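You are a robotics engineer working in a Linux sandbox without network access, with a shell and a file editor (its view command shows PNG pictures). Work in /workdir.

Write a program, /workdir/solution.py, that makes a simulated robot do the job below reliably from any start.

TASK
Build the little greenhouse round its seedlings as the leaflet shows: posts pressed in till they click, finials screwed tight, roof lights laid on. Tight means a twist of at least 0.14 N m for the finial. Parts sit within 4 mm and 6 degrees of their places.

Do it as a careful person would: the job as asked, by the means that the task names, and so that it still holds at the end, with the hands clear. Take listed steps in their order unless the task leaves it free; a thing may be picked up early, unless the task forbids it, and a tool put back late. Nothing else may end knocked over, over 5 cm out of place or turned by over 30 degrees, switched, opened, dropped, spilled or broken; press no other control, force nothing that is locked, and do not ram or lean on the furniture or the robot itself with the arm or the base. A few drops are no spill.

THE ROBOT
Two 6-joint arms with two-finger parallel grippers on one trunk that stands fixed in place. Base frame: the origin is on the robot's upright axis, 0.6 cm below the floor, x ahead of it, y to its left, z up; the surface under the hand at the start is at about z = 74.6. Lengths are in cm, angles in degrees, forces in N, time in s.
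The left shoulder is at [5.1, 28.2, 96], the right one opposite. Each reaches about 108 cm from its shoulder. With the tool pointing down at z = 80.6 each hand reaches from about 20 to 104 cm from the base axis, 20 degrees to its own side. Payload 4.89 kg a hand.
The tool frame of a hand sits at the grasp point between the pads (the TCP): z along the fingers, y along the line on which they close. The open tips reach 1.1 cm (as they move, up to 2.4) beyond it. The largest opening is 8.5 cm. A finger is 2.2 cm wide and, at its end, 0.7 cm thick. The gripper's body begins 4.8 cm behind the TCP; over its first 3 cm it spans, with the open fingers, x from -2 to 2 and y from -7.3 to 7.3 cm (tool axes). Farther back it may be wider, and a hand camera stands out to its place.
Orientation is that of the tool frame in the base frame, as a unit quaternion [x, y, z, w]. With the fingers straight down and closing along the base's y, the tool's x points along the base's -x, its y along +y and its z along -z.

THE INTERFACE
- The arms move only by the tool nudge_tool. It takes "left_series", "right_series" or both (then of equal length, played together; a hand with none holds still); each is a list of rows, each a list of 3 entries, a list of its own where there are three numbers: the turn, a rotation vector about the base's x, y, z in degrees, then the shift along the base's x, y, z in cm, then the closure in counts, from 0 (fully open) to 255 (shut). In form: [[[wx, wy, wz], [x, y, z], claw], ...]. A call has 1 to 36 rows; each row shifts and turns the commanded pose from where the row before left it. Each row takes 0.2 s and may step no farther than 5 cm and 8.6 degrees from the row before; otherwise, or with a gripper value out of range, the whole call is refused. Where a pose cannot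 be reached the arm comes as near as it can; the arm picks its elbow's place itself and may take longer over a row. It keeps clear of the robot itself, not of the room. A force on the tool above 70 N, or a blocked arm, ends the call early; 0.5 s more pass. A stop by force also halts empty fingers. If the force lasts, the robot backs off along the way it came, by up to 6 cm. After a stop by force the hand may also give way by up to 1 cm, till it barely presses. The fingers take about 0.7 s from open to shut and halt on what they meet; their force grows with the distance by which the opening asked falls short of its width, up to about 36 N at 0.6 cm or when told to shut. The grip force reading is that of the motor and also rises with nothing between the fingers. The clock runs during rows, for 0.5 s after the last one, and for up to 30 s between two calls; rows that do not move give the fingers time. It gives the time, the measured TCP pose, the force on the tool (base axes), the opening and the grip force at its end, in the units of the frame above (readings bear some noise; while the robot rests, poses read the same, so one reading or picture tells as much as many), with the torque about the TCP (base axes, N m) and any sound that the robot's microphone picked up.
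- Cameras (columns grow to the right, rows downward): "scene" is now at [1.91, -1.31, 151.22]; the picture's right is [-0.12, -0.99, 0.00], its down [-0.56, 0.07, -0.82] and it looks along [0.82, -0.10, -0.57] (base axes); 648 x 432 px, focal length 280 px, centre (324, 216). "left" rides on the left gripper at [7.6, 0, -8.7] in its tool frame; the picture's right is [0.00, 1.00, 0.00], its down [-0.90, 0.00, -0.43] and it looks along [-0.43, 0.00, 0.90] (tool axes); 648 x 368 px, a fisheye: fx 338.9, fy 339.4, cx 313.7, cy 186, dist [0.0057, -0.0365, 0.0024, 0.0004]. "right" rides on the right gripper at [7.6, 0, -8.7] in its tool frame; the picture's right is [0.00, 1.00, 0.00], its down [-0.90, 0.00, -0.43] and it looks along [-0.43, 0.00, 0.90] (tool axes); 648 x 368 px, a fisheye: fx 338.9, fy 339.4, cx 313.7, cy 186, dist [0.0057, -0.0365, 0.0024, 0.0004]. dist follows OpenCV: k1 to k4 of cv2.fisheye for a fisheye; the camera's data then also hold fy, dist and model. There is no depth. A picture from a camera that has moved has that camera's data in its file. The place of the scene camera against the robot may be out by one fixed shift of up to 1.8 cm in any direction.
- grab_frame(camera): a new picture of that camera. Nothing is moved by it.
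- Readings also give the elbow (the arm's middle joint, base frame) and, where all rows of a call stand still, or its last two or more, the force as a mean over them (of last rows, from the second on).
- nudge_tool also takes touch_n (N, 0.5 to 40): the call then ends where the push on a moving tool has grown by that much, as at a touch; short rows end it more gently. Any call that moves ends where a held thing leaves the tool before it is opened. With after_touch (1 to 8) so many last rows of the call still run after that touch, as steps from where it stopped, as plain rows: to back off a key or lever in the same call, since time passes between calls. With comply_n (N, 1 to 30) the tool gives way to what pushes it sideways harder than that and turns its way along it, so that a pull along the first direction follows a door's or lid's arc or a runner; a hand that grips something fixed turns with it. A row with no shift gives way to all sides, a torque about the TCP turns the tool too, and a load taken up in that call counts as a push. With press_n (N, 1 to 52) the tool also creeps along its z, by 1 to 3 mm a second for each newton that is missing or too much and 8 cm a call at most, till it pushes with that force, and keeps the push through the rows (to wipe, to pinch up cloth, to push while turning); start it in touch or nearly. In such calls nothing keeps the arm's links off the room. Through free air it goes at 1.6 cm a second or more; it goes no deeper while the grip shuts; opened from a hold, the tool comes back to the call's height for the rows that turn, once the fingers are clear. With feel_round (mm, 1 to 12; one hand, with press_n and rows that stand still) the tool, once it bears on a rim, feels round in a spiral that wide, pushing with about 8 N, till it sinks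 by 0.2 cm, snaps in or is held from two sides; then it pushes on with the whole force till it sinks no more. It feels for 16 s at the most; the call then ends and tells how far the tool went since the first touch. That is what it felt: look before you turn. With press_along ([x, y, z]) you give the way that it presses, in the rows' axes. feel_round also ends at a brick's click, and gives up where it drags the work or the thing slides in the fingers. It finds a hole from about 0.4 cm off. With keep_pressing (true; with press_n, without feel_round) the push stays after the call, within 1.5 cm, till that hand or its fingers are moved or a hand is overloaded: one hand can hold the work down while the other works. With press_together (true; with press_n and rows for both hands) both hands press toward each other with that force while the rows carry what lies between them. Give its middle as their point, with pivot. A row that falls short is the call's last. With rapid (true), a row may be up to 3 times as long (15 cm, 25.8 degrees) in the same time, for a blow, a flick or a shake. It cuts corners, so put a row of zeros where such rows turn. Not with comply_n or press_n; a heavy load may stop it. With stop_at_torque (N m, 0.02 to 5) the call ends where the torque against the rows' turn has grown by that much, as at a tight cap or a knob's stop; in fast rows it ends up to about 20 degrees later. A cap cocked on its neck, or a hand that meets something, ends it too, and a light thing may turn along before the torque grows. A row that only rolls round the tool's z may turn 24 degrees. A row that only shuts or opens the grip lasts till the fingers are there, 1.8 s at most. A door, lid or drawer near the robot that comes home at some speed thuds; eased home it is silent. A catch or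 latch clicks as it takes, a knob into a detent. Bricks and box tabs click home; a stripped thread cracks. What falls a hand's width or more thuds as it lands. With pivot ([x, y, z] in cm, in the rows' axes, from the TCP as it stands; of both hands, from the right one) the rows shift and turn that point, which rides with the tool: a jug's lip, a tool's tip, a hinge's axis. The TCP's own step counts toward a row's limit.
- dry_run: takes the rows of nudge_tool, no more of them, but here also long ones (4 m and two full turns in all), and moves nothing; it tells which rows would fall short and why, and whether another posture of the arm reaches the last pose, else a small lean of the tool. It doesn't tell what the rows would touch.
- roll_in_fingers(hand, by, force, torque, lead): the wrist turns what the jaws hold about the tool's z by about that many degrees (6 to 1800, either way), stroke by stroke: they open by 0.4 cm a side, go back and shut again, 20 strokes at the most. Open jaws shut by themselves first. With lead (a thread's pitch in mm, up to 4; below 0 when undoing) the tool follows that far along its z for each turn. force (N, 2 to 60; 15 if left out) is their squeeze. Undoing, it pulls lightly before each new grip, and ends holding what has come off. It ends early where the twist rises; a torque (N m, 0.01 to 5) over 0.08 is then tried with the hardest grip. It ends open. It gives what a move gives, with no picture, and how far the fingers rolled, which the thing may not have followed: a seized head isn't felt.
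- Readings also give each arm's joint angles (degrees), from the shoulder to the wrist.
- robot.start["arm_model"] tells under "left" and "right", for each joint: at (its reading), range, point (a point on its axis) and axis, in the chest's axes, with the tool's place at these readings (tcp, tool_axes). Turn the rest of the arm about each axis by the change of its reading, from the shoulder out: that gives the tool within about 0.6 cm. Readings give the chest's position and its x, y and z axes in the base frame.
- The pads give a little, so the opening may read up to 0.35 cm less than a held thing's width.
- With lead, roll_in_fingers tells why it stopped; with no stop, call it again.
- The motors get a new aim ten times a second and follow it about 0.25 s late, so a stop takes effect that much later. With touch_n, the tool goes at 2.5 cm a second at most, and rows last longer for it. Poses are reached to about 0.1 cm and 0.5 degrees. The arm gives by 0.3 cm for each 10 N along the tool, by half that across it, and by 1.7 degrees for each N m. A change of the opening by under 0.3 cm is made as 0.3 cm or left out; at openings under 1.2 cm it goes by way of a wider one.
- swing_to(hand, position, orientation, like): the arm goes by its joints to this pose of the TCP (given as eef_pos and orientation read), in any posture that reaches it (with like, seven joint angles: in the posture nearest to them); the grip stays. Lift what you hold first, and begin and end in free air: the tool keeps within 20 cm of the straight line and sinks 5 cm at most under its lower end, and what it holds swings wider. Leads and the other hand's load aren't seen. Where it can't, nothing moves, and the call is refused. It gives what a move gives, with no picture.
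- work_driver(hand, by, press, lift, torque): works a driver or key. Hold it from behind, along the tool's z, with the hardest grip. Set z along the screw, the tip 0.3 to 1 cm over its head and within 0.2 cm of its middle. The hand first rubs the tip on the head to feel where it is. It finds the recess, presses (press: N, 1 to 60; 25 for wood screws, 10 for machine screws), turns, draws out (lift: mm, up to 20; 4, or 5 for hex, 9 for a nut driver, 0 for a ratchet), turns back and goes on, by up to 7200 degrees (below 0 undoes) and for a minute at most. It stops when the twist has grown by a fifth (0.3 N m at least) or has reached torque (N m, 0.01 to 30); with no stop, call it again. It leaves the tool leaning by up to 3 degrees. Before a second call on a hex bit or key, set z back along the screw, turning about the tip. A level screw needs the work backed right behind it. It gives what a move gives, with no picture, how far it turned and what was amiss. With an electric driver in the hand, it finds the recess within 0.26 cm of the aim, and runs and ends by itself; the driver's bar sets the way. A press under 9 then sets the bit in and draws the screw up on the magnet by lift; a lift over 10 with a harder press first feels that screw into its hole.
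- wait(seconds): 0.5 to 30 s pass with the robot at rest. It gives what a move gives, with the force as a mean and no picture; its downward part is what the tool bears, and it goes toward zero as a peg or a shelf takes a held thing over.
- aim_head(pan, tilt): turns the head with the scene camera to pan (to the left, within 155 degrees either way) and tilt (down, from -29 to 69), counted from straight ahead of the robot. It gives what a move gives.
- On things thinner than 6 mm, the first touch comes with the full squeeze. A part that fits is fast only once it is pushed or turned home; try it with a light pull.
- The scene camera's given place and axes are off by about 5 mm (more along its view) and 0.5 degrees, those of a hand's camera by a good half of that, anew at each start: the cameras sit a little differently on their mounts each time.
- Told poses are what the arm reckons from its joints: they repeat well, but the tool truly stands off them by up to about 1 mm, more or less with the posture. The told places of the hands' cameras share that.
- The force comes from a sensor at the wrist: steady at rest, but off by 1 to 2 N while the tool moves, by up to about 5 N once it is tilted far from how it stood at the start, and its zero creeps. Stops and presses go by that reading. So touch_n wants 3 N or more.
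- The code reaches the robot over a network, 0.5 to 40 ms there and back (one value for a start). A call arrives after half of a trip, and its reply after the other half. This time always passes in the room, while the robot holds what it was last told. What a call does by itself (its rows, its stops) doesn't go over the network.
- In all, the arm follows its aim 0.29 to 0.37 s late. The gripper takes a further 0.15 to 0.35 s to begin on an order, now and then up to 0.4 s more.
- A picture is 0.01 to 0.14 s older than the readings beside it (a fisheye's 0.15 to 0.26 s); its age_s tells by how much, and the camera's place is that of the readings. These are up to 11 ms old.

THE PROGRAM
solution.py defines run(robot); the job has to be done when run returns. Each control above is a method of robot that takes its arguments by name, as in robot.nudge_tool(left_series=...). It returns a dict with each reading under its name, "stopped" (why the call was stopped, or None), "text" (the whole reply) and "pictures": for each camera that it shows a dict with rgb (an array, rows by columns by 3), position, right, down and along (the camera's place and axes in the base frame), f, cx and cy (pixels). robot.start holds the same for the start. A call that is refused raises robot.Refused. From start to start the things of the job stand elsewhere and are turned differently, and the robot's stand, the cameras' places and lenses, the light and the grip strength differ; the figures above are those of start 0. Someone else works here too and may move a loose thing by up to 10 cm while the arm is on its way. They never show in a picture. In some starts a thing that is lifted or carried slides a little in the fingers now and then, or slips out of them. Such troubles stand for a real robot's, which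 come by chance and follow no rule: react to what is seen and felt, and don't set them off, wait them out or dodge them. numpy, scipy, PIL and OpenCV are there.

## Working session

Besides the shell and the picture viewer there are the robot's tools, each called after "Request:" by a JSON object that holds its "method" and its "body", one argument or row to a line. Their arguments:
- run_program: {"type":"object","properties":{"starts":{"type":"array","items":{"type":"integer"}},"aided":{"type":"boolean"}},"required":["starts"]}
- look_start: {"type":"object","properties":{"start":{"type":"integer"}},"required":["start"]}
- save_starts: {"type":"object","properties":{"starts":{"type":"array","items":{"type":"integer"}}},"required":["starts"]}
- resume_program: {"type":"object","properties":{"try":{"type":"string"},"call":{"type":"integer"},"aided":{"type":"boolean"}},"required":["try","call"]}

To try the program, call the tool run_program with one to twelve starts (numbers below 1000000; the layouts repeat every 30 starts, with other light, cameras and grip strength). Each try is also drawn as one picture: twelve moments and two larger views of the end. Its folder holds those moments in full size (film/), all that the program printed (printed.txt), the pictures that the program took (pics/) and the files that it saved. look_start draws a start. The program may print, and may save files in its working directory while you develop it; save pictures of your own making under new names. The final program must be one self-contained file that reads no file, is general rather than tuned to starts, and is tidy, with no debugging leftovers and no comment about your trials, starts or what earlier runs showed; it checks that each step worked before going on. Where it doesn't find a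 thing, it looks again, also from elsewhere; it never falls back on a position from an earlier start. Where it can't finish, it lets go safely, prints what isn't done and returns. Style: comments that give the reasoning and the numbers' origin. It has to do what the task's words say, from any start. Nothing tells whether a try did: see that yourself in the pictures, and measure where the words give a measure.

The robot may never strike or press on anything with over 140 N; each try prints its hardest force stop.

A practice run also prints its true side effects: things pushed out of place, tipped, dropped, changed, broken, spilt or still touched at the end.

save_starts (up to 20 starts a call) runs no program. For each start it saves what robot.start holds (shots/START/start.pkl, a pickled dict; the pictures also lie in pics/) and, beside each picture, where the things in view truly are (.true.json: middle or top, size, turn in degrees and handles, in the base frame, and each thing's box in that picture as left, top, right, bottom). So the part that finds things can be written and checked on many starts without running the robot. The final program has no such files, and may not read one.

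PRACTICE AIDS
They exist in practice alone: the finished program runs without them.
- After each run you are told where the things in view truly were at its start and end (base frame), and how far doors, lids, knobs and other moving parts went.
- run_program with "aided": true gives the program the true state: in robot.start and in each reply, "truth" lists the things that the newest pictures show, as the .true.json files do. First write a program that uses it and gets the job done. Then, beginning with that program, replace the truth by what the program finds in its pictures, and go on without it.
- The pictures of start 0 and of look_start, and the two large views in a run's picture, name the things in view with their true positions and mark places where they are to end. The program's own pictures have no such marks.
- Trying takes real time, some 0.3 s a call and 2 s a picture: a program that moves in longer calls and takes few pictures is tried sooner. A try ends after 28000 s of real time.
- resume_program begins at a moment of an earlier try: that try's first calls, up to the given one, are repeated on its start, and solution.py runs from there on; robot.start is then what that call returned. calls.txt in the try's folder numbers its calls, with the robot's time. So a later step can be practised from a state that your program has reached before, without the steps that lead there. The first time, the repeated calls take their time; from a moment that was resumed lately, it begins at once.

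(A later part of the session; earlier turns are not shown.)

```bash
cd /workdir && cat src/30_edges.py src/35_fallen.py
```

```text
# ---------------------------------------------------------------- measuring by outlines

TRUST = np.array([0.25, 1, 1], np.float32)      # hue counts for more than brightness
MIX = np.array([[1 / 3, 1, 0], [1 / 3, -1, 1], [1 / 3, 0, -1]], np.float32) * TRUST
BLACK = 12      # added to each channel, so that the grain of dark pixels has no hue
SHADES = np.array(list(COLOURS.values())) * TRUST
# The glossy skirting serves only as a background; solids of later paints are too rough even for that.
VAGUE = PAINTS.index('skirting')


class View:
    """A picture from a hand's fisheye camera."""

    def __init__(self, picture, hand):
        self.hand, self.rgb = hand, np.ascontiguousarray(picture['rgb'])
        axes = np.column_stack([picture['right'], picture['down'], picture['along']])
        self.told = pose(picture['position'], turn_of(axes))
        self.focal = np.array([picture['f'], picture['fy']])
        self.centre = np.array([picture['cx'], picture['cy']])
        self.lens = [*picture['dist'][::-1], 1]
        self.fingers = Thing('fingers', hand.T, shape=fingers_shape(hand.width))
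        self.image = np.log(cv2.GaussianBlur(self.rgb.astype(np.float32), (0, 0), 0.7) + BLACK) @ MIX
        # The table top serves as the grey card for exposure and colour cast.
        for _ in range(2):
            tint = (self.image[::4, ::4] - SHADES[0]).reshape(-1, 3)
            tint = tint[(abs(tint) < (0.25, 0.09, 0.09)).all(1)]
            if len(tint) > 500:
                self.image -= np.median(tint, axis=0)

    @property
    def T(self):
        return self.told @ self.hand.mount

    def project(self, points):
        local = apply(inv(self.T), points)
        radius = np.hypot(local[..., 0], local[..., 1]) + 1e-9
        angle = np.minimum(np.arctan2(radius, local[..., 2]), 1.4)
        return local[..., :2] * (angle * np.polyval(self.lens, angle ** 2) / radius)[..., None] * self.focal + self.centre

    def rays(self, pixels):
        offsets = (pixels - self.centre) / self.focal
        radius = norm(offsets, axis=-1, keepdims=True)
        angle = radius / np.polyval(self.lens, (radius / np.polyval(self.lens, radius ** 2)) ** 2)
        return np.concatenate([unit(offsets) * np.sin(angle), np.cos(angle)], -1) @ self.T[:3, :3].T

    def shows(self, pixels, border=4):
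        """The lens leaves the picture's corners black beyond about 330 px from its centre."""
        size = np.array(self.rgb.shape[1::-1])
        return ((pixels > border) & (pixels < size - 1 - border)).all(-1) & (norm(pixels - self.centre, axis=-1) < 320)


class Outline:
    """The visible outline of a thing in a view, and how the picture's colour changes across it."""

    STEP = 0.5      # px between the samples across an edge

    def __init__(self, view, thing, things, reach):
        self.view, self.thing, self.reach = view, thing, reach
        T, edges = thing.T, thing.shape.edges
        sight = edges[:, :3] - apply(inv(T), view.T[:3, 3])
        normals = edges[:, 6:12].reshape(-1, 2, 3)
        facing = -dot(unit(sight)[:, None], normals)
        low, high, sharp = facing.min(1), facing.max(1), dot(normals[:, 0], normals[:, 1]) < 0.7
        away = normals[np.arange(len(edges)), facing.argmin(1)]
        # An outer face seen at a glancing angle mirrors the table, so there the outline is the edge before it.
        outer = (away @ thing.shape.corners.T).max(1) < dot(away, edges[:, :3]) + 0.45
        glancing = outer & sharp & (low >= 0) & (low < 0.25) & (high > 0.5)
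        keep = (glancing | (low < 0) & (high > 0.12 * sharp)) & view.shows(view.project(apply(T, edges[:, :3])))
        edges, sight, glancing = edges[keep], sight[keep], glancing[keep]
        out = unit(np.cross(sight, edges[:, 3:6]))
        out *= np.sign(dot(out, away[keep]))[:, None]
        # One ray grazes the edge, to see if it is hidden; two pass 1.7 px to either side of it.
        rays = np.vstack([unit(unit(sight) + k * out) for k in (1e-4, -0.005, 0.005)]) @ T[:3, :3].T
        depth, paint = (a.reshape(3, -1) for a in cast([view.fingers, *things], view.T[:3, 3], rays))
        paint[2, glancing & (paint[2] == paint[1])] = 0
        step = SHADES[paint[1]] - SHADES[paint[2]]
        keep = ((depth[0] > norm(sight, axis=1) - np.where(paint[0] == 0, 0.6, 0.1)) & (paint[1] == edges[:, 12])
                & (norm(step, axis=1) > 0.12) & (paint[1] < VAGUE) & (paint[2] <= VAGUE))
        self.points, self.paints, step = edges[keep, :3], paint[1:, keep].T, step[keep]
        self.pixels = view.project(apply(T, self.points))
        along = unit(view.project(apply(T, self.points + 0.01 * edges[keep, 3:6])) - self.pixels)
        across = view.project(apply(T, self.points + 0.01 * out[keep])) - self.pixels
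        self.across = unit(across - along * dot(across, along)[:, None])
        self.steps = np.arange(-reach, reach + 0.1, self.STEP)
        self.contrast = np.zeros((len(self.points), len(self.steps)))
        if len(self.points):
            wider = np.arange(-reach - 1, reach + 1.1, self.STEP)
            line = self.pixels[:, None] + self.across[:, None] * wider[:, None]
            colour = sum(cv2.remap(view.image, (line + k * along[:, None]).astype(np.float32), None,
                                   cv2.INTER_LINEAR, borderMode=cv2.BORDER_REPLICATE) for k in (-1, 0, 1)) / 3
            inside = dot(colour, (step / dot(step, step)[:, None])[:, None])
            self.contrast = inside[:, :-4] - inside[:, 4:]      # share of the expected step, over 2 px
        # Every crest of the contrast is a place where the edge may be.
        before, at, after = self.contrast[:, :-2], self.contrast[:, 1:-1], self.contrast[:, 2:]
        crest = (at > before) & (at >= after)
        self.places = self.steps[1:-1] + crest * self.STEP / 2 * (before - after) / np.minimum(before - 2 * at + after, -1e-9)
        self.strength = crest * ramp(at, 0.08, 0.4)

    def offsets(self):
        """How far the modelled outline has moved outward since the picture was sampled, in px."""
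        return dot(self.view.project(apply(self.thing.T, self.points)) - self.pixels, self.across)


def align(pairs, things, place, spread):
    """Fits the parameters of place(x), which are expected within `spread` of 0, so that the outlines of
    the (view, thing) pairs fall on edges."""
    # A last parameter lets the outlines swell by about half a pixel, as blur makes bright things do.
    spread = np.array(spread, float)
    x, random = np.zeros(len(spread) + 1), np.random.default_rng(0)
    prior = np.eye(len(x))
    for reach, tolerances in ((20, (2.5, 1.5, 1)), (4, (1, 0.8, 0.8))):
        place(x[:-1] * spread)
        outlines = [Outline(view, thing, things, reach) for view, thing in pairs]
        places = np.vstack([o.places for o in outlines])
        strength = np.vstack([o.strength for o in outlines])
        if len(places) < 8:
            place(0 * spread)
            return Fit(0 * spread, spread, 0, outlines)
        slopes = np.full((len(places), len(x)), 0.5)
        for k in np.arange(len(spread)):
            place((x + 0.01 * prior[k])[:-1] * spread)
            slopes[:, k] = np.concatenate([o.offsets() for o in outlines]) / 0.01
        # The few points on a short edge may tell as much as the many on a long one.
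        leverage = dot(slopes @ inv(slopes.T @ slopes + prior), slopes)
        leverage /= leverage.sum()
        rows, move, x[-1] = np.arange(len(places)), 0 * x, 0
        if reach > 4:
            # Neighbouring edges are easily mistaken, so first draw many poses and keep the best.
            for scale, blur in ((1, 4), (0.4, 3), (0.15, 2)):
                bell = np.exp(-0.5 * (np.arange(-3 * blur, 3 * blur + 1) / blur) ** 2)
                support = np.exp(ndimage.grey_dilation(np.log(strength + 1e-6), structure=np.log(bell)[None]))
                draws = move + scale * np.vstack([0 * x, random.normal(size=(600, len(x)))])
                columns = np.rint((draws @ slopes.T + reach) / Outline.STEP - 1).astype(int)
                score = support[rows, np.clip(columns, 0, support.shape[1] - 1)] @ leverage
                move = draws[np.argmax(score - 0.004 * dot(draws, draws))]
        for tolerance in np.repeat(tolerances, 2):
            misses = places - (slopes @ move)[:, None]
            weights = strength * np.exp(-0.5 * (misses / tolerance) ** 2)
            best = weights.argmax(1)
            weight = weights[rows, best]
            information = slopes.T @ (slopes * weight[:, None]) + prior
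            move = np.linalg.solve(information, slopes.T @ (weight * places[rows, best]) - x)
        x += move
    place(x[:-1] * spread)
    found = weight > 0.15
    fit = Fit(x[:-1] * spread, np.sqrt(np.diag(inv(information)))[:-1] * spread, leverage @ found, outlines)
    fit.weakest = np.min((found @ slopes ** 2 + 5) / ((slopes ** 2).sum(0) + 5))
    return fit


class Fit:
    def __init__(self, change, doubt, share, outlines):
        self.change, self.doubt, self.share, self.outlines = change, doubt, share, outlines
        self.weakest = 0
        self.count = sum(len(o.points) for o in outlines)


def refit(thing, views, things, spread, about=None):
    """Corrects the pose of a thing, with all that rides on it. `spread` holds three shifts and three
    turns, in the axes of the pose `about` (by default the base's, at the thing's origin)."""
    start = thing.T
    about = pose(start[:3, 3]) if about is None else about
    rest = inv(about) @ start

    def place(x):
        thing.T = about @ pose(x[:3], x[3:]) @ rest

    riders = [t for t in family(thing, things) if t is thing or t.kind != 'pot']     # pots sit loosely
    return align([(view, t) for view in views for t in riders], things, place, spread)



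# ---------------------------------------------------------------- finding a part that has fallen

def skin(shape, count=150):
    """Points spread evenly over a shape, their normals and their paints."""
    random, hits = np.random.default_rng(0), []
    for eye in shape.middle + 100 * unit(random.normal(size=(100, 3))):
        rays = unit(shape.middle + shape.radius * random.uniform(-1, 1, (100, 3)) - eye)
        depth, paint = shape.cast(eye, rays)
        hits += [[*(eye + d * ray), p] for ray, d, p in zip(rays, depth, paint) if d < np.inf]
    points, paints = np.hsplit(random.permutation(hits)[:count], [3])
    return points, shape.planes[abs(points @ shape.planes[:, :3].T + shape.planes[:, 3]).argmin(1), :3], paints[:, 0].astype(int)


def surprise(view, things):
    """For every second pixel: how far off the known things are, and how much better than they each paint
    would explain its colour, from -1 to 1."""
    pixels = np.moveaxis(np.mgrid[:view.rgb.shape[0]:2, :view.rgb.shape[1]:2][::-1], 0, -1)
    depth, known = (a.reshape(pixels.shape[:2])
                    for a in cast([view.fingers, *things], view.T[:3, 3], view.rays(pixels.reshape(-1, 2))))
    misfits = 0.4
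    for light in (1, 0.6, 0.35, 0.2):   # side faces are darker than tops
        shades = np.log(light * (np.exp(SHADES @ inv(MIX)) - BLACK) + BLACK) @ MIX
        misfits = np.minimum(misfits, norm(view.image[::2, ::2, None] - shades.astype(np.float32), axis=-1) + 0.04 * (1 - light))
    gains = np.clip((np.take_along_axis(misfits, known[..., None], -1) - misfits) / 0.15, -1, 1)
    return depth, gains * (view.shows(pixels) & (known != PAINTS.index('other')))[..., None]


def tumbled_poses(scene, part, views, centre, span):
    """Poses in any attitude, within `span` of `centre`, in which a part would cover what nothing else explains."""
    points, normals, paints = skin(part.shape)
    points, corners = points - part.shape.middle, part.shape.corners - part.shape.middle
    surprises = [surprise(view, scene.others(part)) for view in views]
    random = np.random.default_rng(0)

    def score(middles, turns, lenience):
        R = turns.as_matrix()
        middles[:, 2] = np.maximum(middles[:, 2], scene.level - (R[:, 2] @ corners.T).min(1))
        where, facing = middles[:, None] + points @ R.transpose(0, 2, 1), normals @ R.transpose(0, 2, 1)
        total = 0
        for view, (depth, gains) in zip(views, surprises):
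            column, row = np.clip(np.rint(view.project(where) / 2), 0, np.array(depth.shape[::-1]) - 1).astype(int).T
            sight = view.T[:3, 3] - where
            area = np.maximum(dot(facing, unit(sight)), 0) * (norm(sight, axis=-1) < depth[row.T, column.T])
            total += (area * np.maximum(gains[row.T, column.T, paints], lenience - 1)).mean(1)
        return 4 * total / len(views)       # on average a quarter of a surface faces the eye

    # Many blind throws first; the best of them then climb to the pose that suits them best.
    count = int(10 * span[0] * span[1]) + 2000
    middles = np.column_stack([centre[:2] + span * random.uniform(-1, 1, (count, 2)),
                               scene.level + random.exponential(2, count)])
    quaternions = random.normal(size=(count, 4))
    quaternions[::3, :2] = 0        # it may well have landed upright
    turns = Rotation.from_quat(quaternions)
    best = np.argsort(-score(middles, turns, 1))[:40]
    for reach in np.geomspace(1, 0.04, 40):
        picks = np.repeat(best, 16)
        jolts = reach * random.normal(size=(len(picks), 6)) * (np.arange(len(picks)) % 16 / 15)[:, None]
        middles, turns = middles[picks] + 1.5 * jolts[:, :3], Rotation.from_rotvec(2 / part.shape.radius * jolts[:, 3:]) * turns[picks]
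        scores = score(middles, turns, reach ** 2)
        best = 16 * np.arange(len(best)) + scores.reshape(-1, 16).argmax(1)
    return [(scores[i], pose(middles[i], turns[i].as_rotvec(degrees=True)) @ pose(-part.shape.middle))
            for i in sorted(best, key=lambda i: -scores[i])]
```

```bash
cd /workdir && cat src/70_job.py
```

```text
# ---------------------------------------------------------------- the job

KIT = ['beam', 'pane rack', 'post rack'] + 2 * ['gable'] + 2 * ['roof light'] + 5 * ['pot'] + 2 * ['finial']


class Builder:
    def __init__(self, robot):
        self.scene = Scene()
        self.hands = {name: Hand(robot, name) for name in SIDES}
        self.busy, self.house = 'left', None
        self.lost = None    # a thing that has to be found again before the work goes on
        self.homes = {}     # where things stood before they were slid
        self.outlooks = itertools.cycle(((0, 0), (6, -12), (-6, 12)))
        self.to_do = {kind: list(places) for kind, places in STEPS.items()}

    # ---- getting about

    def travel(self, hand, goal):
        """Goes up, across and down, as low as leaves 2 cm round the hand and its load."""
        points = gripper_points(hand.width, max(hand.width, 8.5 * (1 - hand.closure / 255)))
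        if hand.load:
            points = np.vstack([points, apply(hand.load.local, hand.load.shape.rim)])
        things, start, goal = self.scene.others(hand), hand.T, within_reach(hand.side, goal)
        best = -np.inf, None
        for rise, back in sorted(itertools.product(range(0, 27, 3), (0, 8, 16)), key=sum):
            top = min(start[2, 3], goal[2, 3]) + rise
            ends = [within_reach(hand.side, raised(T, max(0, top - T[2, 3]))) for T in (start, goal)]
            way = [ends[0], *[upright(-back) @ T for T in ends if back], ends[1]]
            least = min(room_round(things, hand.side, T, points)
                        for a, b in zip(way, way[1:]) for T in between(hand.side, a, b, 2))
            best = max(best, (least, way), key=lambda b: b[0])
            if least > 2:
                break
        if best[0] < 0.1:
            raise Trouble('there is no free way')
        hand.move(*best[1], goal)

    def park(self, hand):
        self.travel(hand, upright(38, 32 * hand.side, 106) @ DOWN)

    def use(self, name):
        """The hand of that name, with the other one out of its way."""
        if self.busy != name:
            self.park(self.hands['left' if name == 'right' else 'right'])
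            self.busy = name
        return self.hands[name]

    def look_at(self, target, distance=44, name=None):
        hand = self.use(name or ('left' if target[1] > 0 else 'right'))
        for tilt in range(0, 41, 5):
            # The part of the picture that the fingers leave free is centred 14 degrees off the tool's axis.
            T = pose(target, (0, -tilt, 0)) @ DOWN @ pose((0.24 * distance - 7.7, 0, 8.6 - 0.97 * distance))
            while apply(inv(self.scene.table.T), posture(hand.side, T)[2])[:, 1].min() < 8:
                T = upright(y=1) @ T
            if posture(hand.side, T)[0] < 79:
                break
        hand.closure = 0
        self.travel(hand, T)
        return hand.look()

    # ---- finding the things

    def look_all_over(self):
        """Pictures of the whole table, each time from somewhat other places."""
        rounds = {'right': ((14, 26), (42, 26), (40, 58), (16, 58)), 'left': ((14, 98), (38, 98), (38, 66), (16, 66))}
        corner = self.scene.table.T @ upright(*next(self.outlooks))
        return [self.look_at(apply(corner, (x, y, 0)), name=name) for name in rounds for x, y in rounds[name]]

    def survey(self):
        scene = self.scene = Scene()
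        views, self.busy = [], 'left'
        for x, y in ((60, 22), (52, 28), (70, 20)):
            for hand in self.hands.values():
                hand.move(raised(hand.T, max(0, 104 - hand.T[2, 3])), upright(x, y * hand.side, 110) @ DOWN)
                views.append(hand.look())
            if scene.find_table(views, 74.6):
                break
        else:
            raise Trouble('the table is not seen')
        views += self.look_all_over()
        self.house = scene.add('plinth', views, height=0.8)
        if not self.house:
            raise Trouble('the plinth is not seen')
        scene.find_table(views, self.house.T[2, 3])
        scene.calibrate(views)
        scene.find_bystanders(views)
        missing = [kind for kind in KIT if not scene.add(kind, views)]
        if missing:
            views += self.look_all_over()
        for kind in missing:
            if not scene.add(kind, views):
                raise Trouble(f'a {kind} is not seen')
        scene.calibrate(views)

    def play_of(self, thing):
        """How far off a thing is likely to be. What doesn't stand on the table top may also lean."""
        lean = 0.6 * bool(thing.parent or thing.T[2, 3] > self.scene.level + 0.4)
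        return np.array([0.15, 0.15, 0.03 * (thing is self.house), lean, lean, 0.75])

    def track(self, thing, views):
        if not self.scene.follow(thing, views, self.play_of(thing)):
            self.lost = thing
            raise Trouble(f'the {thing.kind} is not where it was')

    def look_round(self, thing, distance):
        centre = self.scene.area(thing, 1)[0]
        return [self.look_at(centre + (x * distance, y, 0), distance, self.busy) for x, y in ((0, 0), (-0.2, 12), (0.15, -12))]

    def search(self, thing, views):
        """Looks for a thing near where it was, then all over the table; a closer look has to bear out the find."""
        scene, before = self.scene, thing.T
        for within in (18, None):
            for seek in (scene.seek, scene.seek_fallen)[:1 + (thing.kind in STEPS)]:
                if seek(thing, views, within) and seek(thing, self.look_round(thing, 24 + thing.shape.radius), 3):
                    if thing.kind in STEPS:
                        bed_down(scene, thing)
                    return True
                thing.T = before
            views = within and self.look_all_over()

    def find_again(self, thing):
        """Looks from three sides at where a thing was, and measures all that stands there."""
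        scene, views = self.scene, self.look_round(thing, 44)
        near = [t for t in scene.others(thing) if norm((t.middle - thing.middle)[:2]) < 18
                and t.kind in HANDLING and t.parent is not self.house]

        def gone(t):
            lean = 2 * self.play_of(t)[3]
            return not scene.follow(t, views, (0.15, 0.15, 0 if t.parent else 0.1 * lean, lean, lean, 1))

        missing, rack = [t for t in [*near, thing] if gone(t)], thing.parent
        for other in missing:
            if other is not thing and not other.parent:
                scene.seek(other, views, 12)    # it may only be hidden, and will be looked for in its turn
        if thing not in missing or rack and set(family(rack, scene.things)[1:]) <= set(missing) and self.search(rack, views):
            return
        thing.attach(None)
        if not self.search(thing, views):
            thing.attach(rack)
            raise Trouble(f'a {thing.kind} is not seen')

    # ---- handling

    def grasp(self, part, carry):
        """Shuts the fingers on a part, and returns the hand."""
        hand, grasp, width = self.use(carry.arm), carry.take_turn @ carry.grasp.T, carry.grasp.width
        before = part.T @ grasp
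        way_out = unit((0, 0, 1) - before[2, 1] * before[:3, 1])     # upward between the pads
        part.tried.append(carry.choice)
        hand.ask_for(width + 1.4)
        self.travel(hand, pose(8 * way_out) @ before)
        # The part may be moved while the hand is on its way, so it looks again just before going in.
        for _ in range(2):
            self.track(part, [hand.look()])
            goal = part.T @ grasp
            if norm((goal - before)[:3, 3]) > 0.8:
                raise Trouble(f'the {part.kind} has moved')
            hand.move(within_reach(hand.side, pose(APPROACH * way_out) @ goal))
        self.lost = part
        if not hand.feel(goal, 0.4):
            hand.settle(goal, within=0.08)
        if norm((hand.T - goal)[:3, 3]) > 0.5:
            hand.move(pose(4 * way_out) @ hand.T)
            raise Trouble(f'the arm meets something on its way to the {part.kind}')
        hand.open_to(0)
        if abs(hand.width - width) > min(0.35, width / 2):
            self.let_go(hand)
            raise Trouble(f'the fingers have missed the {part.kind}')
        self.lost = None
        return hand

    def pick_up(self, part, carry):
        hand = self.grasp(part, carry)
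        start, rack = hand.origin = part.T @ carry.take_turn, part.parent
        # The pads centre the part between them and square it with their faces.
        off = inv(hand.T) @ start @ carry.grasp.T
        part.parent, hand.load = hand, part
        part.local = hand.grip = pose(off[:3, 3] * (1, 0, 1), turn_of(off) * (0, 1, 0)) @ inv(carry.grasp.T)
        # A part that leans in its rack is straightened, or it would jam there and take the rack along.
        straight = upright(*part.T[:3, 3], yaw_of(part.T)) @ inv(part.local) if part.kind in RACKED and not part.toppled else hand.T
        # A pane that sits wrong in the house has to be drawn out of its grooves.
        lift = APPROACH if rack else max(APPROACH, HANDLING[part.kind].entry + 1)
        hand.move(straight, within_reach(hand.side, raised(straight, lift)), step=1.5)
        return hand

    def let_go(self, hand, parent=None):
        if hand.load:
            hand.load.attach(parent)
        hand.load = hand.origin = None
        if hand.closure == 255:
            hand.open_to(hand.width + 1)
        hand.move(within_reach(hand.side, raised(hand.T, APPROACH)), step=1.5)

    def put_down(self, hand, spot, parent=None):
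        part = hand.load
        goal = spot @ inv(part.local)
        self.travel(hand, raised(goal, 3))
        hand.settle(within_reach(hand.side, raised(goal, 2.5)), within=0.1)
        hand.feel(raised(goal, 0.5), 0.5) or hand.feel(raised(goal, -0.5))
        self.let_go(hand, parent)
        part.T = spot

    def recover(self):
        """After a step that failed: frees the hand, and finds what has got lost."""
        hand = self.hands[self.busy]
        part, origin = hand.load, hand.origin
        if part:
            hand.order('wait', seconds=0.5)     # by now emptied fingers have shut
            if hand.empty or not origin:
                self.lost = part
                self.let_go(hand)
                if origin and norm((part.T - origin[0])[:2, 3]) < 2:
                    part.parent, part.T = origin[1], origin[0]
                elif origin:
                    part.T = upright(*part.T[:2, 3], self.scene.level, yaw_of(part.T))
            else:
                self.put_down(hand, *origin)
        if self.lost:
            self.find_again(self.lost)
            self.lost = None

    def persist(self, step, *args):
        for tries_left in reversed(range(6)):
            try:
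                self.recover()
                return step(*args)
            except Trouble as trouble:
                print(f'{trouble}; {"trying again" if tries_left else "giving up"}')
                if not tries_left:
                    raise GivenUp(trouble) from None

    # ---- making room and bringing things within reach

    def set_aside(self, part, goals, avoid):
        spot = spare_place(self.scene, part, goals, avoid)
        if spot is None:
            self.lost = part
            raise Trouble(f'the {part.kind} cannot be brought within reach')
        carry = Carry(self.scene, part, part.T, spot, busy=self.busy)
        self.put_down(self.pick_up(part, carry), spot @ carry.put_turn)
        if not part.toppled:
            part.T = upright(*spot[:2, 3], self.scene.level, yaw_of(part.T))

    def slide(self, thing, handle, site):
        """Slides the plinth or the pane rack over the table, after clearing its way."""
        if site is None:
            raise Trouble(f'there is no room to move the {thing.kind}')
        if np.allclose(site, thing.T):
            return
        met, swept = in_the_way(self.scene, thing, site)
        for part in met:
            house = site if thing is self.house else self.house.T
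            self.persist(self.set_aside, part, house @ np.array(STEPS[part.kind]), swept)
        carry = Carry(self.scene, handle, handle.T, site @ inv(thing.T) @ handle.T, slide=True, busy=self.busy)
        if carry.cost == np.inf:
            raise Trouble(f'there is no room to take hold of the {thing.kind}')
        hand = self.grasp(handle, carry)
        self.homes.setdefault(thing, thing.T)
        thing.attach(hand)
        hand.load = thing
        blocked = hand.feel(site @ inv(thing.local), 0.5, 15)
        self.let_go(hand)
        self.find_again(thing)
        if blocked or norm((thing.T - site)[:3, 3]) > 1.2 or abs(yaw_of(inv(site) @ thing.T)) > 6:
            raise Trouble(f'the {thing.kind} does not slide')

    def place_plinth(self):
        self.slide(self.house, self.house, building_site(self.scene, self.house))

    def place_rack(self, kind, places):
        spare = self.stock('short pane')
        racked = [pane for pane in spare if pane.parent]
        if not racked or not all(pane.parent for pane in self.stock(kind)):
            return
        handle = min(racked, key=lambda pane: pane.local[1, 3])
        rack = handle.parent
        home = self.homes.get(rack, rack.T)
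        self.slide(rack, handle, rack_site(self.scene, handle, home, self.stock(kind), self.house.T @ places, len(spare) == 1))

    # ---- building

    def stock(self, kind):
        return [t for t in self.scene.all(kind) if t.parent is not self.house]

    def measure(self, hand, gauged=False):
        """One picture shows both the house and the held part, so the camera's errors drop out."""
        view, part, here = hand.look(), hand.load, hand.T
        part.local = hand.grip
        # A part can only pivot between the pads and slide along them, which its weight makes it do downward.
        pads = here @ upright(z=1.3)
        pads[:3, 0] = unit(np.cross(pads[:3, 1], (0, 0, 1)))
        pads[:3, 2] = np.cross(pads[:3, 0], pads[:3, 1])
        sag, sags = (0.01, ()) if gauged else (0.12, (0.35, 0.7, 1.05))
        pivot = 2.5 if 'pane' in part.kind else 1       # a pane is held far off its middle
        if not self.scene.follow(part, [view], (0.1, 0.04, sag, 0.15, pivot, 0.15), pads, sags):
            raise Trouble(f'the {part.kind} has slid in the fingers')
        if not self.scene.follow(self.house, [view], (0.15, 0.15, 0, 0, 0, 0.75)):
            # Close up, the play between the roof's parts can spoil the match.
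            hand.move(within_reach(hand.side, raised(here, 12)))
            self.track(self.house, [hand.look()])
            hand.move(here, step=2)

    def insert(self, hand, place):
        """Lowers the held part into its place, till it is felt to have gone all the way."""
        part = hand.load
        entry, pane = HANDLING[part.kind].entry, 'pane' in part.kind
        gauged = part.kind not in ('pot', 'roof light')                 # these two have play to spare
        rest = {'finial': 0.77, 'pot': 0.6}.get(part.kind, 0.3)         # a finial's thread takes it 0.6 above home
        way_in = unit(place[:3, 2] + (0, 0, 1))                         # a roof light has to pass the beam
        foot = part.shape.corners[part.shape.corners[:, 2] < 0.1]

        def goal(height, lean=np.eye(4)):
            return within_reach(hand.side, self.house.T @ pose(height * way_in) @ place @ lean @ inv(part.local))

        def height():
            return (part.T - self.house.T @ place)[2, 3]

        self.travel(hand, goal(entry + 3))
        for _ in range(3):
            self.measure(hand)
            if gauged:
                # The camera looks along the way that parts slide in the fingers. So the part is first stood
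                # on the rim beside its place: that tells how low it hangs, and how far it has to go.
                beside = upright(y=0.68) @ dipped(part, 0, 0.8 * pane)
                hand.move(goal(entry + 1.4, beside), step=1.5)
                if hand.feel(goal(entry - 0.6, beside)):
                    log('gauge', part.kind, height() - entry - beside[2, 3])
                    part.T = raised(part.T, entry + beside[2, 3] - height())
                    hand.grip = part.local
            # A gable would hide both its posts from the camera if it were right over them.
            hand.move(goal(entry + 0.6, upright(y=2.4 * (part.kind == 'gable'))), step=1.5)
            self.measure(hand, gauged)
            hand.settle(goal(entry + 0.4), apply(part.local, foot))
            if pane:
                # A pane has 1 mm of play along its length. So the corner that is seen dips into its groove
                # with room to spare, and is pushed lightly home there before the other one comes down.
                hand.move(goal(entry + 0.25, dipped(part, -0.17, 0.8)))
                if not hand.feel(goal(entry - 0.4, dipped(part, -0.17, 0.8))) or height() < entry + 0.25:
                    hand.move(goal(entry - 0.4, dipped(part, 0.1, 0.8)))
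                    hand.feel(goal(entry - 0.5, dipped(part, 0.1, 0)))
                    if not hand.feel(goal(entry - 0.8)) or height() < entry - 0.3:
                        hand.feel(goal(0.5), 0.5, 8)
            elif not hand.feel(goal(entry - 0.6)):
                hand.feel(goal(-0.5))
            # A firmer push gets past chamfers and friction; failing that, the hand feels round for the way in.
            # A pane that stands on a post would only pivot in the fingers.
            for _ in range(0 if pane and height() > entry - 0.3 else 3):
                before = height()
                log('height', height())
                if before > 0.3:
                    hand.feel(goal(-0.8), 0.3, 10)
                if before - height() < 0.15:
                    break
            if height() > rest and not pane:
                hand.play([hand.T] * 2, press_n=8, feel_round=3, press_along=[0, 0, -1])
                hand.move(raised(hand.T, 0.5))      # takes off the 8 N that the arm has given way to
                hand.feel(raised(hand.T, -entry - 0.8), 0.2, 6)
            log('height', height())
            if height() < rest + 0.3 * (not gauged):
                return
            hand.move(goal(entry + 3), step=1.5)
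        raise Trouble(f'the {part.kind} does not go in')

    def press_home(self, hand):
        for force in (22, 32, 40):
            if 'snap' not in hand.sounds and not hand.feel(raised(hand.T, -3.5), 0.25, force):
                break       # it gives way in the fingers
        if 'snap' not in hand.sounds:
            hand.move(within_reach(hand.side, raised(hand.T, APPROACH)), step=1)
            raise Trouble('the post does not click')

    def screw_tight(self, hand):
        """The thread has six turns of 1 mm, so a twist that rises before five are done means a jam."""
        part, start, turns = hand.load, hand.T, 0
        hand.load = None    # the fingers open between the strokes
        for _ in range(6):
            # 0.2 N m leaves the wrist sensor's error of 0.03 well above the 0.14 asked for.
            reply = hand.order('roll_in_fingers', hand=hand.name, by=800, force=20, torque=0.2, lead=1)
            turns += reply['fingers rolled'] / 360
            tight = 'torque asked for' in str(reply['stopped'])
            if hand.width < 1.6:    # the bare stud is 0.6 cm thick
                hand.open_to(3)
                hand.load, hand.origin = part, None
                raise Trouble('the finial has fallen off')
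            hand.ask_for(hand.width)
            if tight:
                break
            hand.settle(raised(start, 0.15 - 0.1 * min(turns, 6)), within=0.08)
        if not (tight and turns > 5):
            for _ in range(4):
                if hand.order('roll_in_fingers', hand=hand.name, by=-900, force=30, lead=-1)['stopped']:
                    break
            hand.open_to(0)
        hand.load = part
        if not (tight and turns > 5):
            raise Trouble('the finial does not screw tight')

    def inspect(self, hand, part, place):
        """Looks from the side, where a part that rides up at one end shows it; in doubt, from more sides."""
        views = []
        for offset in ((0, 15 * hand.side, 0), (-12, 0, 0), (0, -15 * hand.side, 0)):
            part.local = place
            views.append(self.look_at(part.middle + offset, 27, hand.name))
            self.scene.follow(self.house, views, self.play_of(self.house))
            log('inspect', part.kind)
            seen = self.scene.follow(part, views, (0.05, 0.05, 0.15, 0.5, 1, 0.3), part.T)
            off = apply(part.local, part.shape.corners) - apply(place, part.shape.corners)
            # The least that a part can ride up on is a gable's lip, 0.65 cm high.
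            if seen and norm(off.mean(0)) < 0.36 and norm(off, axis=1).max() < 0.6:
                part.local = place
                return
        part.attach(None)
        self.lost = part
        raise Trouble(f'the {part.kind} does not sit right')

    def install(self, kind, place):
        def best():
            goal, parts = self.house.T @ place, self.stock(kind)
            astray = [part for part in parts if part.toppled or norm((part.T - goal)[:2, 3]) < 2.5]
            return min(((Carry(self.scene, part, part.T, goal, building=True, busy=self.busy), part)
                        for part in astray or parts), key=lambda pair: pair[0].cost)

        carry, part = best()
        for _ in range(4):      # to make room round it, to turn it, to stand it up, and to bring it nearer
            if carry.cost == np.inf and not part.parent:
                first = first_to_move(self.scene, part)
                goals = self.house.T @ np.array([place] if first is part else STEPS[first.kind])
                self.set_aside(first, goals, footprint(self.scene, [self.house]))
                carry, part = best()
        if carry.cost == np.inf:
            self.lost = part
            raise Trouble(f'the {kind} cannot be brought to its place')
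        hand = self.pick_up(part, carry)
        hand.sounds = ''
        self.insert(hand, place @ carry.put_turn)
        if kind == 'post':
            self.press_home(hand)
        if kind == 'finial':
            self.screw_tight(hand)
        self.let_go(hand, self.house)
        part.local = place
        if kind not in ('post', 'finial'):
            self.inspect(hand, part, place)

    def build(self):
        self.persist(self.survey)
        self.persist(self.place_plinth)
        for kind, places in self.to_do.items():
            if kind != 'pot':
                # The far places come first: nothing is in front of them yet, and the rack may still be turned.
                places.sort(key=lambda place: -norm((self.house.T @ place)[:3, 3] - arm_base(1)))
            while places:
                if 'pane' in kind:
                    self.persist(self.place_rack, kind, np.array(places))
                self.persist(self.install, kind, places[0])
                del places[0]

    def finish(self):
        """Puts down what a hand may still hold, and takes the hands clear."""
        hand = self.hands[self.busy]
        with contextlib.suppress(Trouble):
            self.recover()
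        with contextlib.suppress(Trouble):
            if hand.load:
                hand.feel(raised(hand.T, -30), 0.5)
                self.let_go(hand)
        with contextlib.suppress(Trouble):
            self.park(hand)


def dipped(pane, shift, rise):
    """A pane shifted along its length, with its hind corner raised."""
    half = pane.shape.corners[:, 0].max()
    return pose((half + shift, 0, 0), (0, np.degrees(rise / (2 * half)), 0)) @ upright(-half)


def run(robot):
    builder = Builder(robot)
    try:
        builder.build()
        print('The greenhouse is built.')
    except GivenUp as trouble:
        left = ', '.join(f'{len(places)} x {kind}' for kind, places in builder.to_do.items() if places)
        print(f'Not finished, since {trouble}. Still to be fitted: {left}.')
    builder.finish()
```

```bash
cd /workdir && cat src/40_search.py src/50_arm.py
```

```text
# ---------------------------------------------------------------- finding things by their colour

CELL = 0.4
TELLING_PAINT = {'leaflet': 'paper', 'plinth': 'red', 'pot': 'leaf', 'finial': 'brass',
                 'mat': 'green', 'post rack': 'green', 'post': 'green', 'gable': 'green', 'beam': 'green',
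                 'pane rack': 'white', 'long pane': 'white', 'short pane': 'white', 'roof light': 'white'}


def likeness(view, paint):
    """For each pixel: how much it looks like the paint, and whether the fingers leave it free."""
    light, red, yellow = np.moveaxis(view.image / TRUST, -1, 0)
    pale = ramp(abs(red), 0.17, 0.11) * ramp(yellow, 0.22, 0.14)
    like = {'table': ramp(red, 0.1, 0.16) * ramp(yellow - red, -0.07, -0.02) * ramp(yellow - red, 0.26, 0.2),
            'red': ramp(red - yellow, 0.02, 0.08) * ramp(red, 0.15, 0.22) * ramp(light, 3.8, 4.1),
            'green': ramp(red, 0.05, -0.1) * ramp(yellow, 0.5, 0.4) * ramp(yellow, 0, 0.06),
            'leaf': ramp(red, 0, -0.15) * ramp(yellow, 0.36, 0.46),
            'brass': ramp(yellow - red, 0.18, 0.3) * ramp(red, -0.05, 0.03),
            'white': pale * ramp(light, 4.85, 5.15),
            'paper': pale * ramp(light, 4.2, 4.5)}[paint]
    free = np.ones(like.shape, np.float32)
    points = view.fingers.shape.edges[:, :3]
    for side in BOTH:
        pixels = view.project(apply(view.fingers.T, points[side * points[:, 1] > 0]))
        cv2.fillConvexPoly(free, cv2.convexHull(pixels.astype(np.int32)), 0)
    return np.dstack([like * free, free]).astype(np.float32)


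def layers(views, paint, xs, ys, heights):
    """For each height, a map of how much the views agree that this paint is there."""
    likes, result = [likeness(view, paint) for view in views], {}
    for z in heights:
        points = np.stack(np.meshgrid(xs, ys, z, indexing='ij'), -1)[:, :, 0]
        total = np.zeros((len(xs), len(ys), 2))
        for view, like in zip(views, likes):
            pixels = view.project(points)
            weight = view.shows(pixels) * (40 / norm(points - view.T[:3, 3], axis=-1)) ** 4
            total += cv2.remap(like, pixels.astype(np.float32), None, cv2.INTER_LINEAR) * weight[..., None]
        result[z] = (total[..., 0] / (total[..., 1] + 1e-3)).astype(np.float32)
    return result


def pattern(things):
    """The paint of things that stand at the origin, and points just inside and just outside it."""
    paint = TELLING_PAINT[things[0].kind]
    size = max(norm(apply(t.T, t.shape.corners)[:, :2], axis=1).max() for t in things) + 2
    axis = np.arange(-size, size, CELL)
    eye = np.array([0, 0, 2000.0])
    rays = unit(np.stack(np.meshgrid(axis, axis, 0, indexing='ij'), -1).reshape(-1, 3) - eye)
    depth, seen = (a.reshape(len(axis), -1) for a in cast(things, eye, rays))
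    inside = seen == PAINTS.index(paint)
    distance, nearest = ndimage.distance_transform_edt(~inside, CELL, return_indices=True)
    points = eye + rays.reshape(len(axis), -1, 3) * depth[tuple(nearest)][..., None]
    unknown = np.isfinite(depth) & (seen == PAINTS.index('other'))
    random = np.random.default_rng(0)
    return paint, [random.permutation(points[mask])[:120] for mask in (
        inside & (ndimage.distance_transform_edt(inside | unknown, CELL) < 1.3),
        (distance > 0.7) & (distance < 1.3) & ~unknown)]


def candidates(views, paint, sets, centre, span, yaws):
    """Where within `span` of `centre` a pattern shows, the best first: (score from 0 to 1, pose)."""
    points = np.vstack(sets)
    weights = np.concatenate([np.full(len(s), sign / len(s), np.float32) for s, sign in zip(sets, (1, -1))])
    heights = centre[2] + np.round(points[:, 2] * 2) / 2
    cells = [np.rint(apply(upright(yaw=yaw), points)[:, :2] / CELL).astype(int) for yaw in yaws]
    low, high = np.min(cells, (0, 1)), np.max(cells, (0, 1))
    half = np.ceil(np.array(span) / CELL).astype(int)
    xs, ys = (centre[k] + CELL * np.arange(low[k] - half[k], high[k] + half[k] + 1) for k in (0, 1))
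    maps = layers(views, paint, xs, ys, set(heights))
    scores = np.zeros((len(yaws), *(2 * half + 1)), np.float32)
    for score, offsets in zip(scores, cells):
        for (i, j), z, weight in zip(offsets - low, heights, weights):
            score += weight * maps[z][i:i + score.shape[0], j:j + score.shape[1]]
    best = scores.max(0)
    peaks = np.argwhere((best == ndimage.maximum_filter(best, 7)) & (best > 0.12))
    return [(best[i, j], upright(*(centre[:2] + CELL * ([i, j] - half)), centre[2], yaws[scores[:, i, j].argmax()]))
            for i, j in sorted(peaks, key=lambda p: -best[tuple(p)])[:30]]


class Scene:
    """What is known to be on the table."""

    def __init__(self):
        self.table = Thing('table')
        self.things = [self.table]

    @property
    def level(self):
        return self.table.T[2, 3]

    def all(self, kind):
        return [t for t in self.things if t.kind == kind]

    def others(self, *things):
        return [t for t in self.things if t not in things and t.parent not in things]

    def on_table(self, points, margin=0):
        return (apply(inv(self.table.T), points)[..., :2] > margin).all(-1) & (
            apply(inv(self.table.T), points)[..., 0] < 66 - margin)

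    def find_table(self, views, level):
        """By its front edge and its right end."""
        sets = [np.array([(d, y, 0) for y in range(2, 112, 2)] + [(x, d, 0) for x in range(2, 50)]) for d in (0.6, -0.6)]
        found = candidates(views, 'table', sets, np.array([60, -70, level]), (22, 35), np.arange(-15, 15, 0.5))
        if not found or found[0][0] < 0.4:
            return False
        self.table.T = found[0][1]
        return True

    def find_bystanders(self, views):
        for kind, middle in (('leaflet', (46, 64, 0)), ('mat', (24, 128, 0))):
            found = candidates(views, *pattern([Thing(kind)]), apply(self.table.T, middle), (15, 30),
                               yaw_of(self.table.T) + np.arange(-20, 21, 2))
            self.things += [Thing(kind, T) for score, T in found[:1] if score > 0.4]

    def calibrate(self, views):
        """Fits how the cameras sit on their mounts, the table's height and all places together."""
        hands = list(dict.fromkeys(view.hand for view in views))
        loose = [t for t in self.things if not t.parent and t is not self.table]
        table, starts = self.table.T, [t.T for t in loose]
        mounts = [hand.mount for hand in hands]

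        def place(x):
            self.table.T = upright(z=x[0]) @ table
            threes = iter(x[1:].reshape(-1, 3))
            for hand, mount in zip(hands, mounts):
                hand.mount = mount @ pose(next(threes), next(threes))
            for thing, start, (dx, dy, yaw) in zip(loose, starts, threes):
                thing.T = start @ upright(dx, dy, x[0], yaw)

        crisp = [t for t in self.things if t.kind not in ('table', 'leaflet', 'mat', 'pot', 'finial')]
        pairs = [(view, t) for view in views for t in [view.fingers, *crisp]]
        return align(pairs, self.things, place, [0.4] + [0.25] * 6 * len(hands) + [0.3, 0.3, 1] * len(loose))

    def follow(self, thing, views, spread, about=None, sags=()):
        """Measures a thing again, and says whether it is still about there. Unless it matches as if it had
        hardly moved, it is also tried lower by the `sags`, and with a wider spread."""
        before, best = thing.T, (0.45, None)
        for sag, scale, penalty in ((0, 1, 0), *[(sag, 1, 0.08) for sag in sags], (0, 4, 0.1)):
            thing.T = upright(z=-sag) @ before
            fit = refit(thing, views, self.things, scale * np.array(spread), about)
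            best = max(best, (fit.share - penalty, thing.T), key=lambda b: b[0])
            if best[0] > 0.78:
                break
        thing.T = before if best[1] is None else best[1]
        return best[1] is not None

    def area(self, thing, within):
        """The middle and half sides of the patch of table round a thing; without a limit, of all of it."""
        if within:
            return np.array([*thing.middle[:2], self.level]), np.array([within, within])
        return apply(self.table.T, (33, 64, 0)), np.array([42, 68])

    def seek(self, thing, views, within=None, height=0):
        """Looks for a thing that stands upright on the table, and says whether it is found."""
        centre, span = self.area(thing, within)
        centre[2] -= thing.shape.corners[:, 2].min()
        group, others, before, found = family(thing, self.things), self.others(thing), thing.T, []
        yaws = [0] if thing.kind in ('pot', 'finial') else np.arange(0, 360 if thing.kind == 'pane rack' else 180, 3)
        thing.T = np.eye(4)
        for score, T in candidates(views, *pattern(group), centre, span, yaws):
            thing.T = T
            foot = apply(T, 0.7 * thing.shape.edges[:, :3] + 0.3 * thing.shape.middle)
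            foot[:, 2] = self.level + 0.2
            if len(found) < 5 and self.on_table(T[:3, 3]) and np.mean(gaps(others, foot) < 0) < 0.25:
                fit = refit(thing, views, self.things, (0.3, 0.3, height, 0, 0, 1.5))
                found.append((score * fit.share * (fit.share > 0.45), thing.T))
                log('seek', thing.kind, score, fit.share)
        quality, thing.T = max([(0.15, before)] + found, key=lambda f: f[0])
        return quality > 0.15

    def seek_fallen(self, part, views, within=None):
        """Looks for a part however it lies, and says whether it is found."""
        before, found = part.T, []
        for score, part.T in tumbled_poses(self, part, views, *self.area(part, within))[:12]:
            fit = refit(part, views, self.things, [0.3] * 3 + [25 / part.shape.radius] * 3, pose(part.middle))
            found.append((score * fit.share * (fit.share > 0.45), part.T))
            log('fallen', part.kind, score, fit.share, part.middle, part.T[:3, 2])
        quality, part.T = max([(0.1, before)] + found, key=lambda f: f[0])
        return quality > 0.1

    def add(self, kind, views, height=0):
        thing = Thing(kind)
        self.things += [thing] + [Thing(part, T, thing) for part, T in RACKS.get(kind, [])]
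        if self.seek(thing, views, height=height):
            return thing
        self.things = self.others(thing)


# ---------------------------------------------------------------- the arms

SIDES = {'left': 1, 'right': -1}
FULL_STRETCH = 80.8         # upper arm and forearm together are 81.7 long
DOWN = pose(turn=(0, 180, 0))


def arm_base(side):
    return np.array([6, 42 * side, 96])


def posture(side, T):
    """For tool poses: the distance from shoulder to wrist, the last joint's angle, and the three wrist
    joints' places. The link lengths are those of the robot's arm model."""
    x, z = T[..., :3, 0], T[..., :3, 2]
    third = T[..., :3, 3] - 24.2 * z
    dx, dy = np.moveaxis((third - arm_base(side))[..., :2], -1, 0)
    swing = np.arctan2(dy, dx) + side * np.arcsin(np.minimum(1, 13.4 / np.hypot(dx, dy)))
    aside = np.stack([-np.sin(swing), np.cos(swing), 0 * swing], -1)
    back = unit(np.cross(aside, z))
    second = third + 10 * back
    first = second + 13.4 * side * aside
    roll = np.degrees(np.arctan2(dot(np.cross(back, x), z), dot(back, x)))
    return norm(first - arm_base(side), axis=-1), roll, np.stack([first, second, third], -2)


def raised(T, height):
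    return upright(z=height) @ T


def within_reach(side, T):
    """The pose, drawn toward the shoulder if the arm is too short for it."""
    step = upright(*0.2 * unit((arm_base(side) - T[:3, 3])[:2]))
    for _ in range(300):
        if posture(side, T)[0] <= FULL_STRETCH:
            break
        T = step @ T
    return T


def between(side, start, end, step):
    """Poses along a straight line, no more than a row apart; the last joint keeps off its stop."""
    rolls = posture(side, start)[1], posture(side, end)[1]
    count = max(1, int(np.ceil(norm(end[:3, 3] - start[:3, 3]) / step)), int(abs(rolls[1] - rolls[0]) / 9))
    while True:
        way = [start]
        for share in np.arange(1, count + 1) / count:
            T = start + share * (end - start)
            z = T[:3, 2] = unit(T[:3, 2])
            wrist = posture(side, T)[2]
            x = apply(pose(turn=z * np.interp(share, (0, 1), rolls)), unit(wrist[1] - wrist[2]))
            T[:3, :2] = np.column_stack([x, np.cross(z, x)])
            way.append(T)
        if all(norm(turn_of(b @ inv(a))) < 8.4 for a, b in zip(way, way[1:])):
            return way[1:]
        count += 1


def gripper_points(shut, opened):
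    """Points on the fingers, between two openings, and half a cm outside the rest of the hand."""
    tip, y = tip_reach(shut), opened / 2
    fingers = [(x, b, z) for x in (-1.1, -0.4, 0.4, 1.1) for b, z in (
        (y, tip), (y + 0.8, tip), (y + 1.4, tip - 0.7), (y + 1.5, tip - 2.2))]
    links = [(x, b, z) for x in (-2.2, -0.8, 0.8, 2.2) for b, z in (
        (y + 0.8, tip - 3.7), (y + 2, tip - 3.6), (y + 3.4, tip - 3.8), (y / 2 + 5, -4), (7.2, -6.5))]
    body = [(4.3 * np.cos(a), 4.3 * np.sin(a), z) for a in np.arange(12) * np.pi / 6 for z in (-7.5, -12, -17)]
    camera = itertools.product((-6.5, 6, 8.2, 10.3), (-2.8, -1, 1, 2.8), (-7.4, -12.5))
    return np.array([(x, i * b, z) for x, b, z in fingers + links for i in BOTH] + body + list(camera))


def room_round(things, side, T, points):
    """The least gap between the things and these points of the hand, the wrist or the forearm."""
    stretch, _, wrist = posture(side, T)
    elbow = (arm_base(side) + wrist[0]) / 2 + (0, 0, np.sqrt(max(0, FULL_STRETCH ** 2 - stretch ** 2)) / 2)
    spine = np.linspace([elbow, *wrist[:2]], wrist, 9).reshape(-1, 3)
    # The links are 3.9 cm in radius, and their caps stand out further.
    return min(gaps(things, apply(T, points)).min(), gaps(things, spine, 9.0).min() - 5.5)


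class Trouble(Exception):
    """A step has not worked."""


class GivenUp(Exception):
    """A step has failed too often."""


class Hand:
    def __init__(self, robot, name):
        self.robot, self.name, self.side = robot, name, SIDES[name]
        self.mount = np.eye(4)      # the camera's true pose against its told one
        self.closure, self.sounds = 0, ''
        self.load = None            # what the fingers hold,
        self.grip = None            # its pose in them when last known,
        self.origin = None          # and the pose and parent that it was lifted from
        self.note(robot.start)

    def note(self, reply):
        turn = Rotation.from_quat(reply[self.name + '_orientation']).as_rotvec(degrees=True)
        self.T = pose(reply[self.name + '_eef_pos'], turn)
        self.width = reply[self.name + '_width']
        self.sounds += str(reply.get('heard', ''))

    def order(self, control, **arguments):
        try:
            reply = getattr(self.robot, control)(**arguments)
        except self.robot.Refused as refusal:
            raise Trouble(f'the robot refuses: {refusal}') from None
        self.note(reply)
        return reply

    @property
    def empty(self):
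        return self.width < 0.2     # half the thinnest part

    def play(self, way, **options):
        """Runs through the poses, a row each; returns why it stopped early, if so. The rows start from
        the measured pose, so every move also makes good what the one before missed."""
        rows = [[turn_of(b @ inv(a)).tolist(), (b - a)[:3, 3].tolist(), self.closure]
                for a, b in zip([self.T, *way], way)]
        for first in range(0, len(rows), 36):
            stopped = self.order('nudge_tool', **{self.name + '_series': rows[first:first + 36]}, **options)['stopped']
            if self.load and (self.empty or 'left the tool' in str(stopped)):
                raise Trouble(f'the {self.load.kind} has slipped out')
            if stopped:
                return stopped

    def move(self, *stations, step=3.5):
        """A move through free air, with a last row to come to rest in."""
        way = [T for a, b in zip([self.T, *stations], stations) for T in between(self.side, a, b, step)]
        stopped = self.play(way + way[-1:])
        if stopped:
            raise Trouble(stopped)

    def feel(self, goal, step=0.15, force=4):
        """A slow move that ends at a touch; says whether it touched."""
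        stopped = self.play(between(self.side, self.T, goal, step), touch_n=force)
        if 'blocked' in str(stopped):
            raise Trouble(stopped)
        return bool(stopped)

    def settle(self, goal, points=((0, 0, 0),), within=0.06):
        """Corrects until these points, in the tool's frame, are where the goal has them."""
        for _ in range(4):
            if norm((apply(goal, points) - apply(self.T, points)) * (1, 1, 0.4), axis=1).max() < within:
                break
            self.play(between(self.side, self.T, goal, 2))

    def ask_for(self, width):
        """Sets the opening that the fingers take up during the next move."""
        self.closure = int(np.clip(round(255 * (1 - width / 8.5)), 0, 255))

    def open_to(self, width):
        self.ask_for(width)
        self.play([self.T])

    def look(self):
        return View(self.robot.grab_frame(camera=self.name)['pictures'][self.name], self)
```

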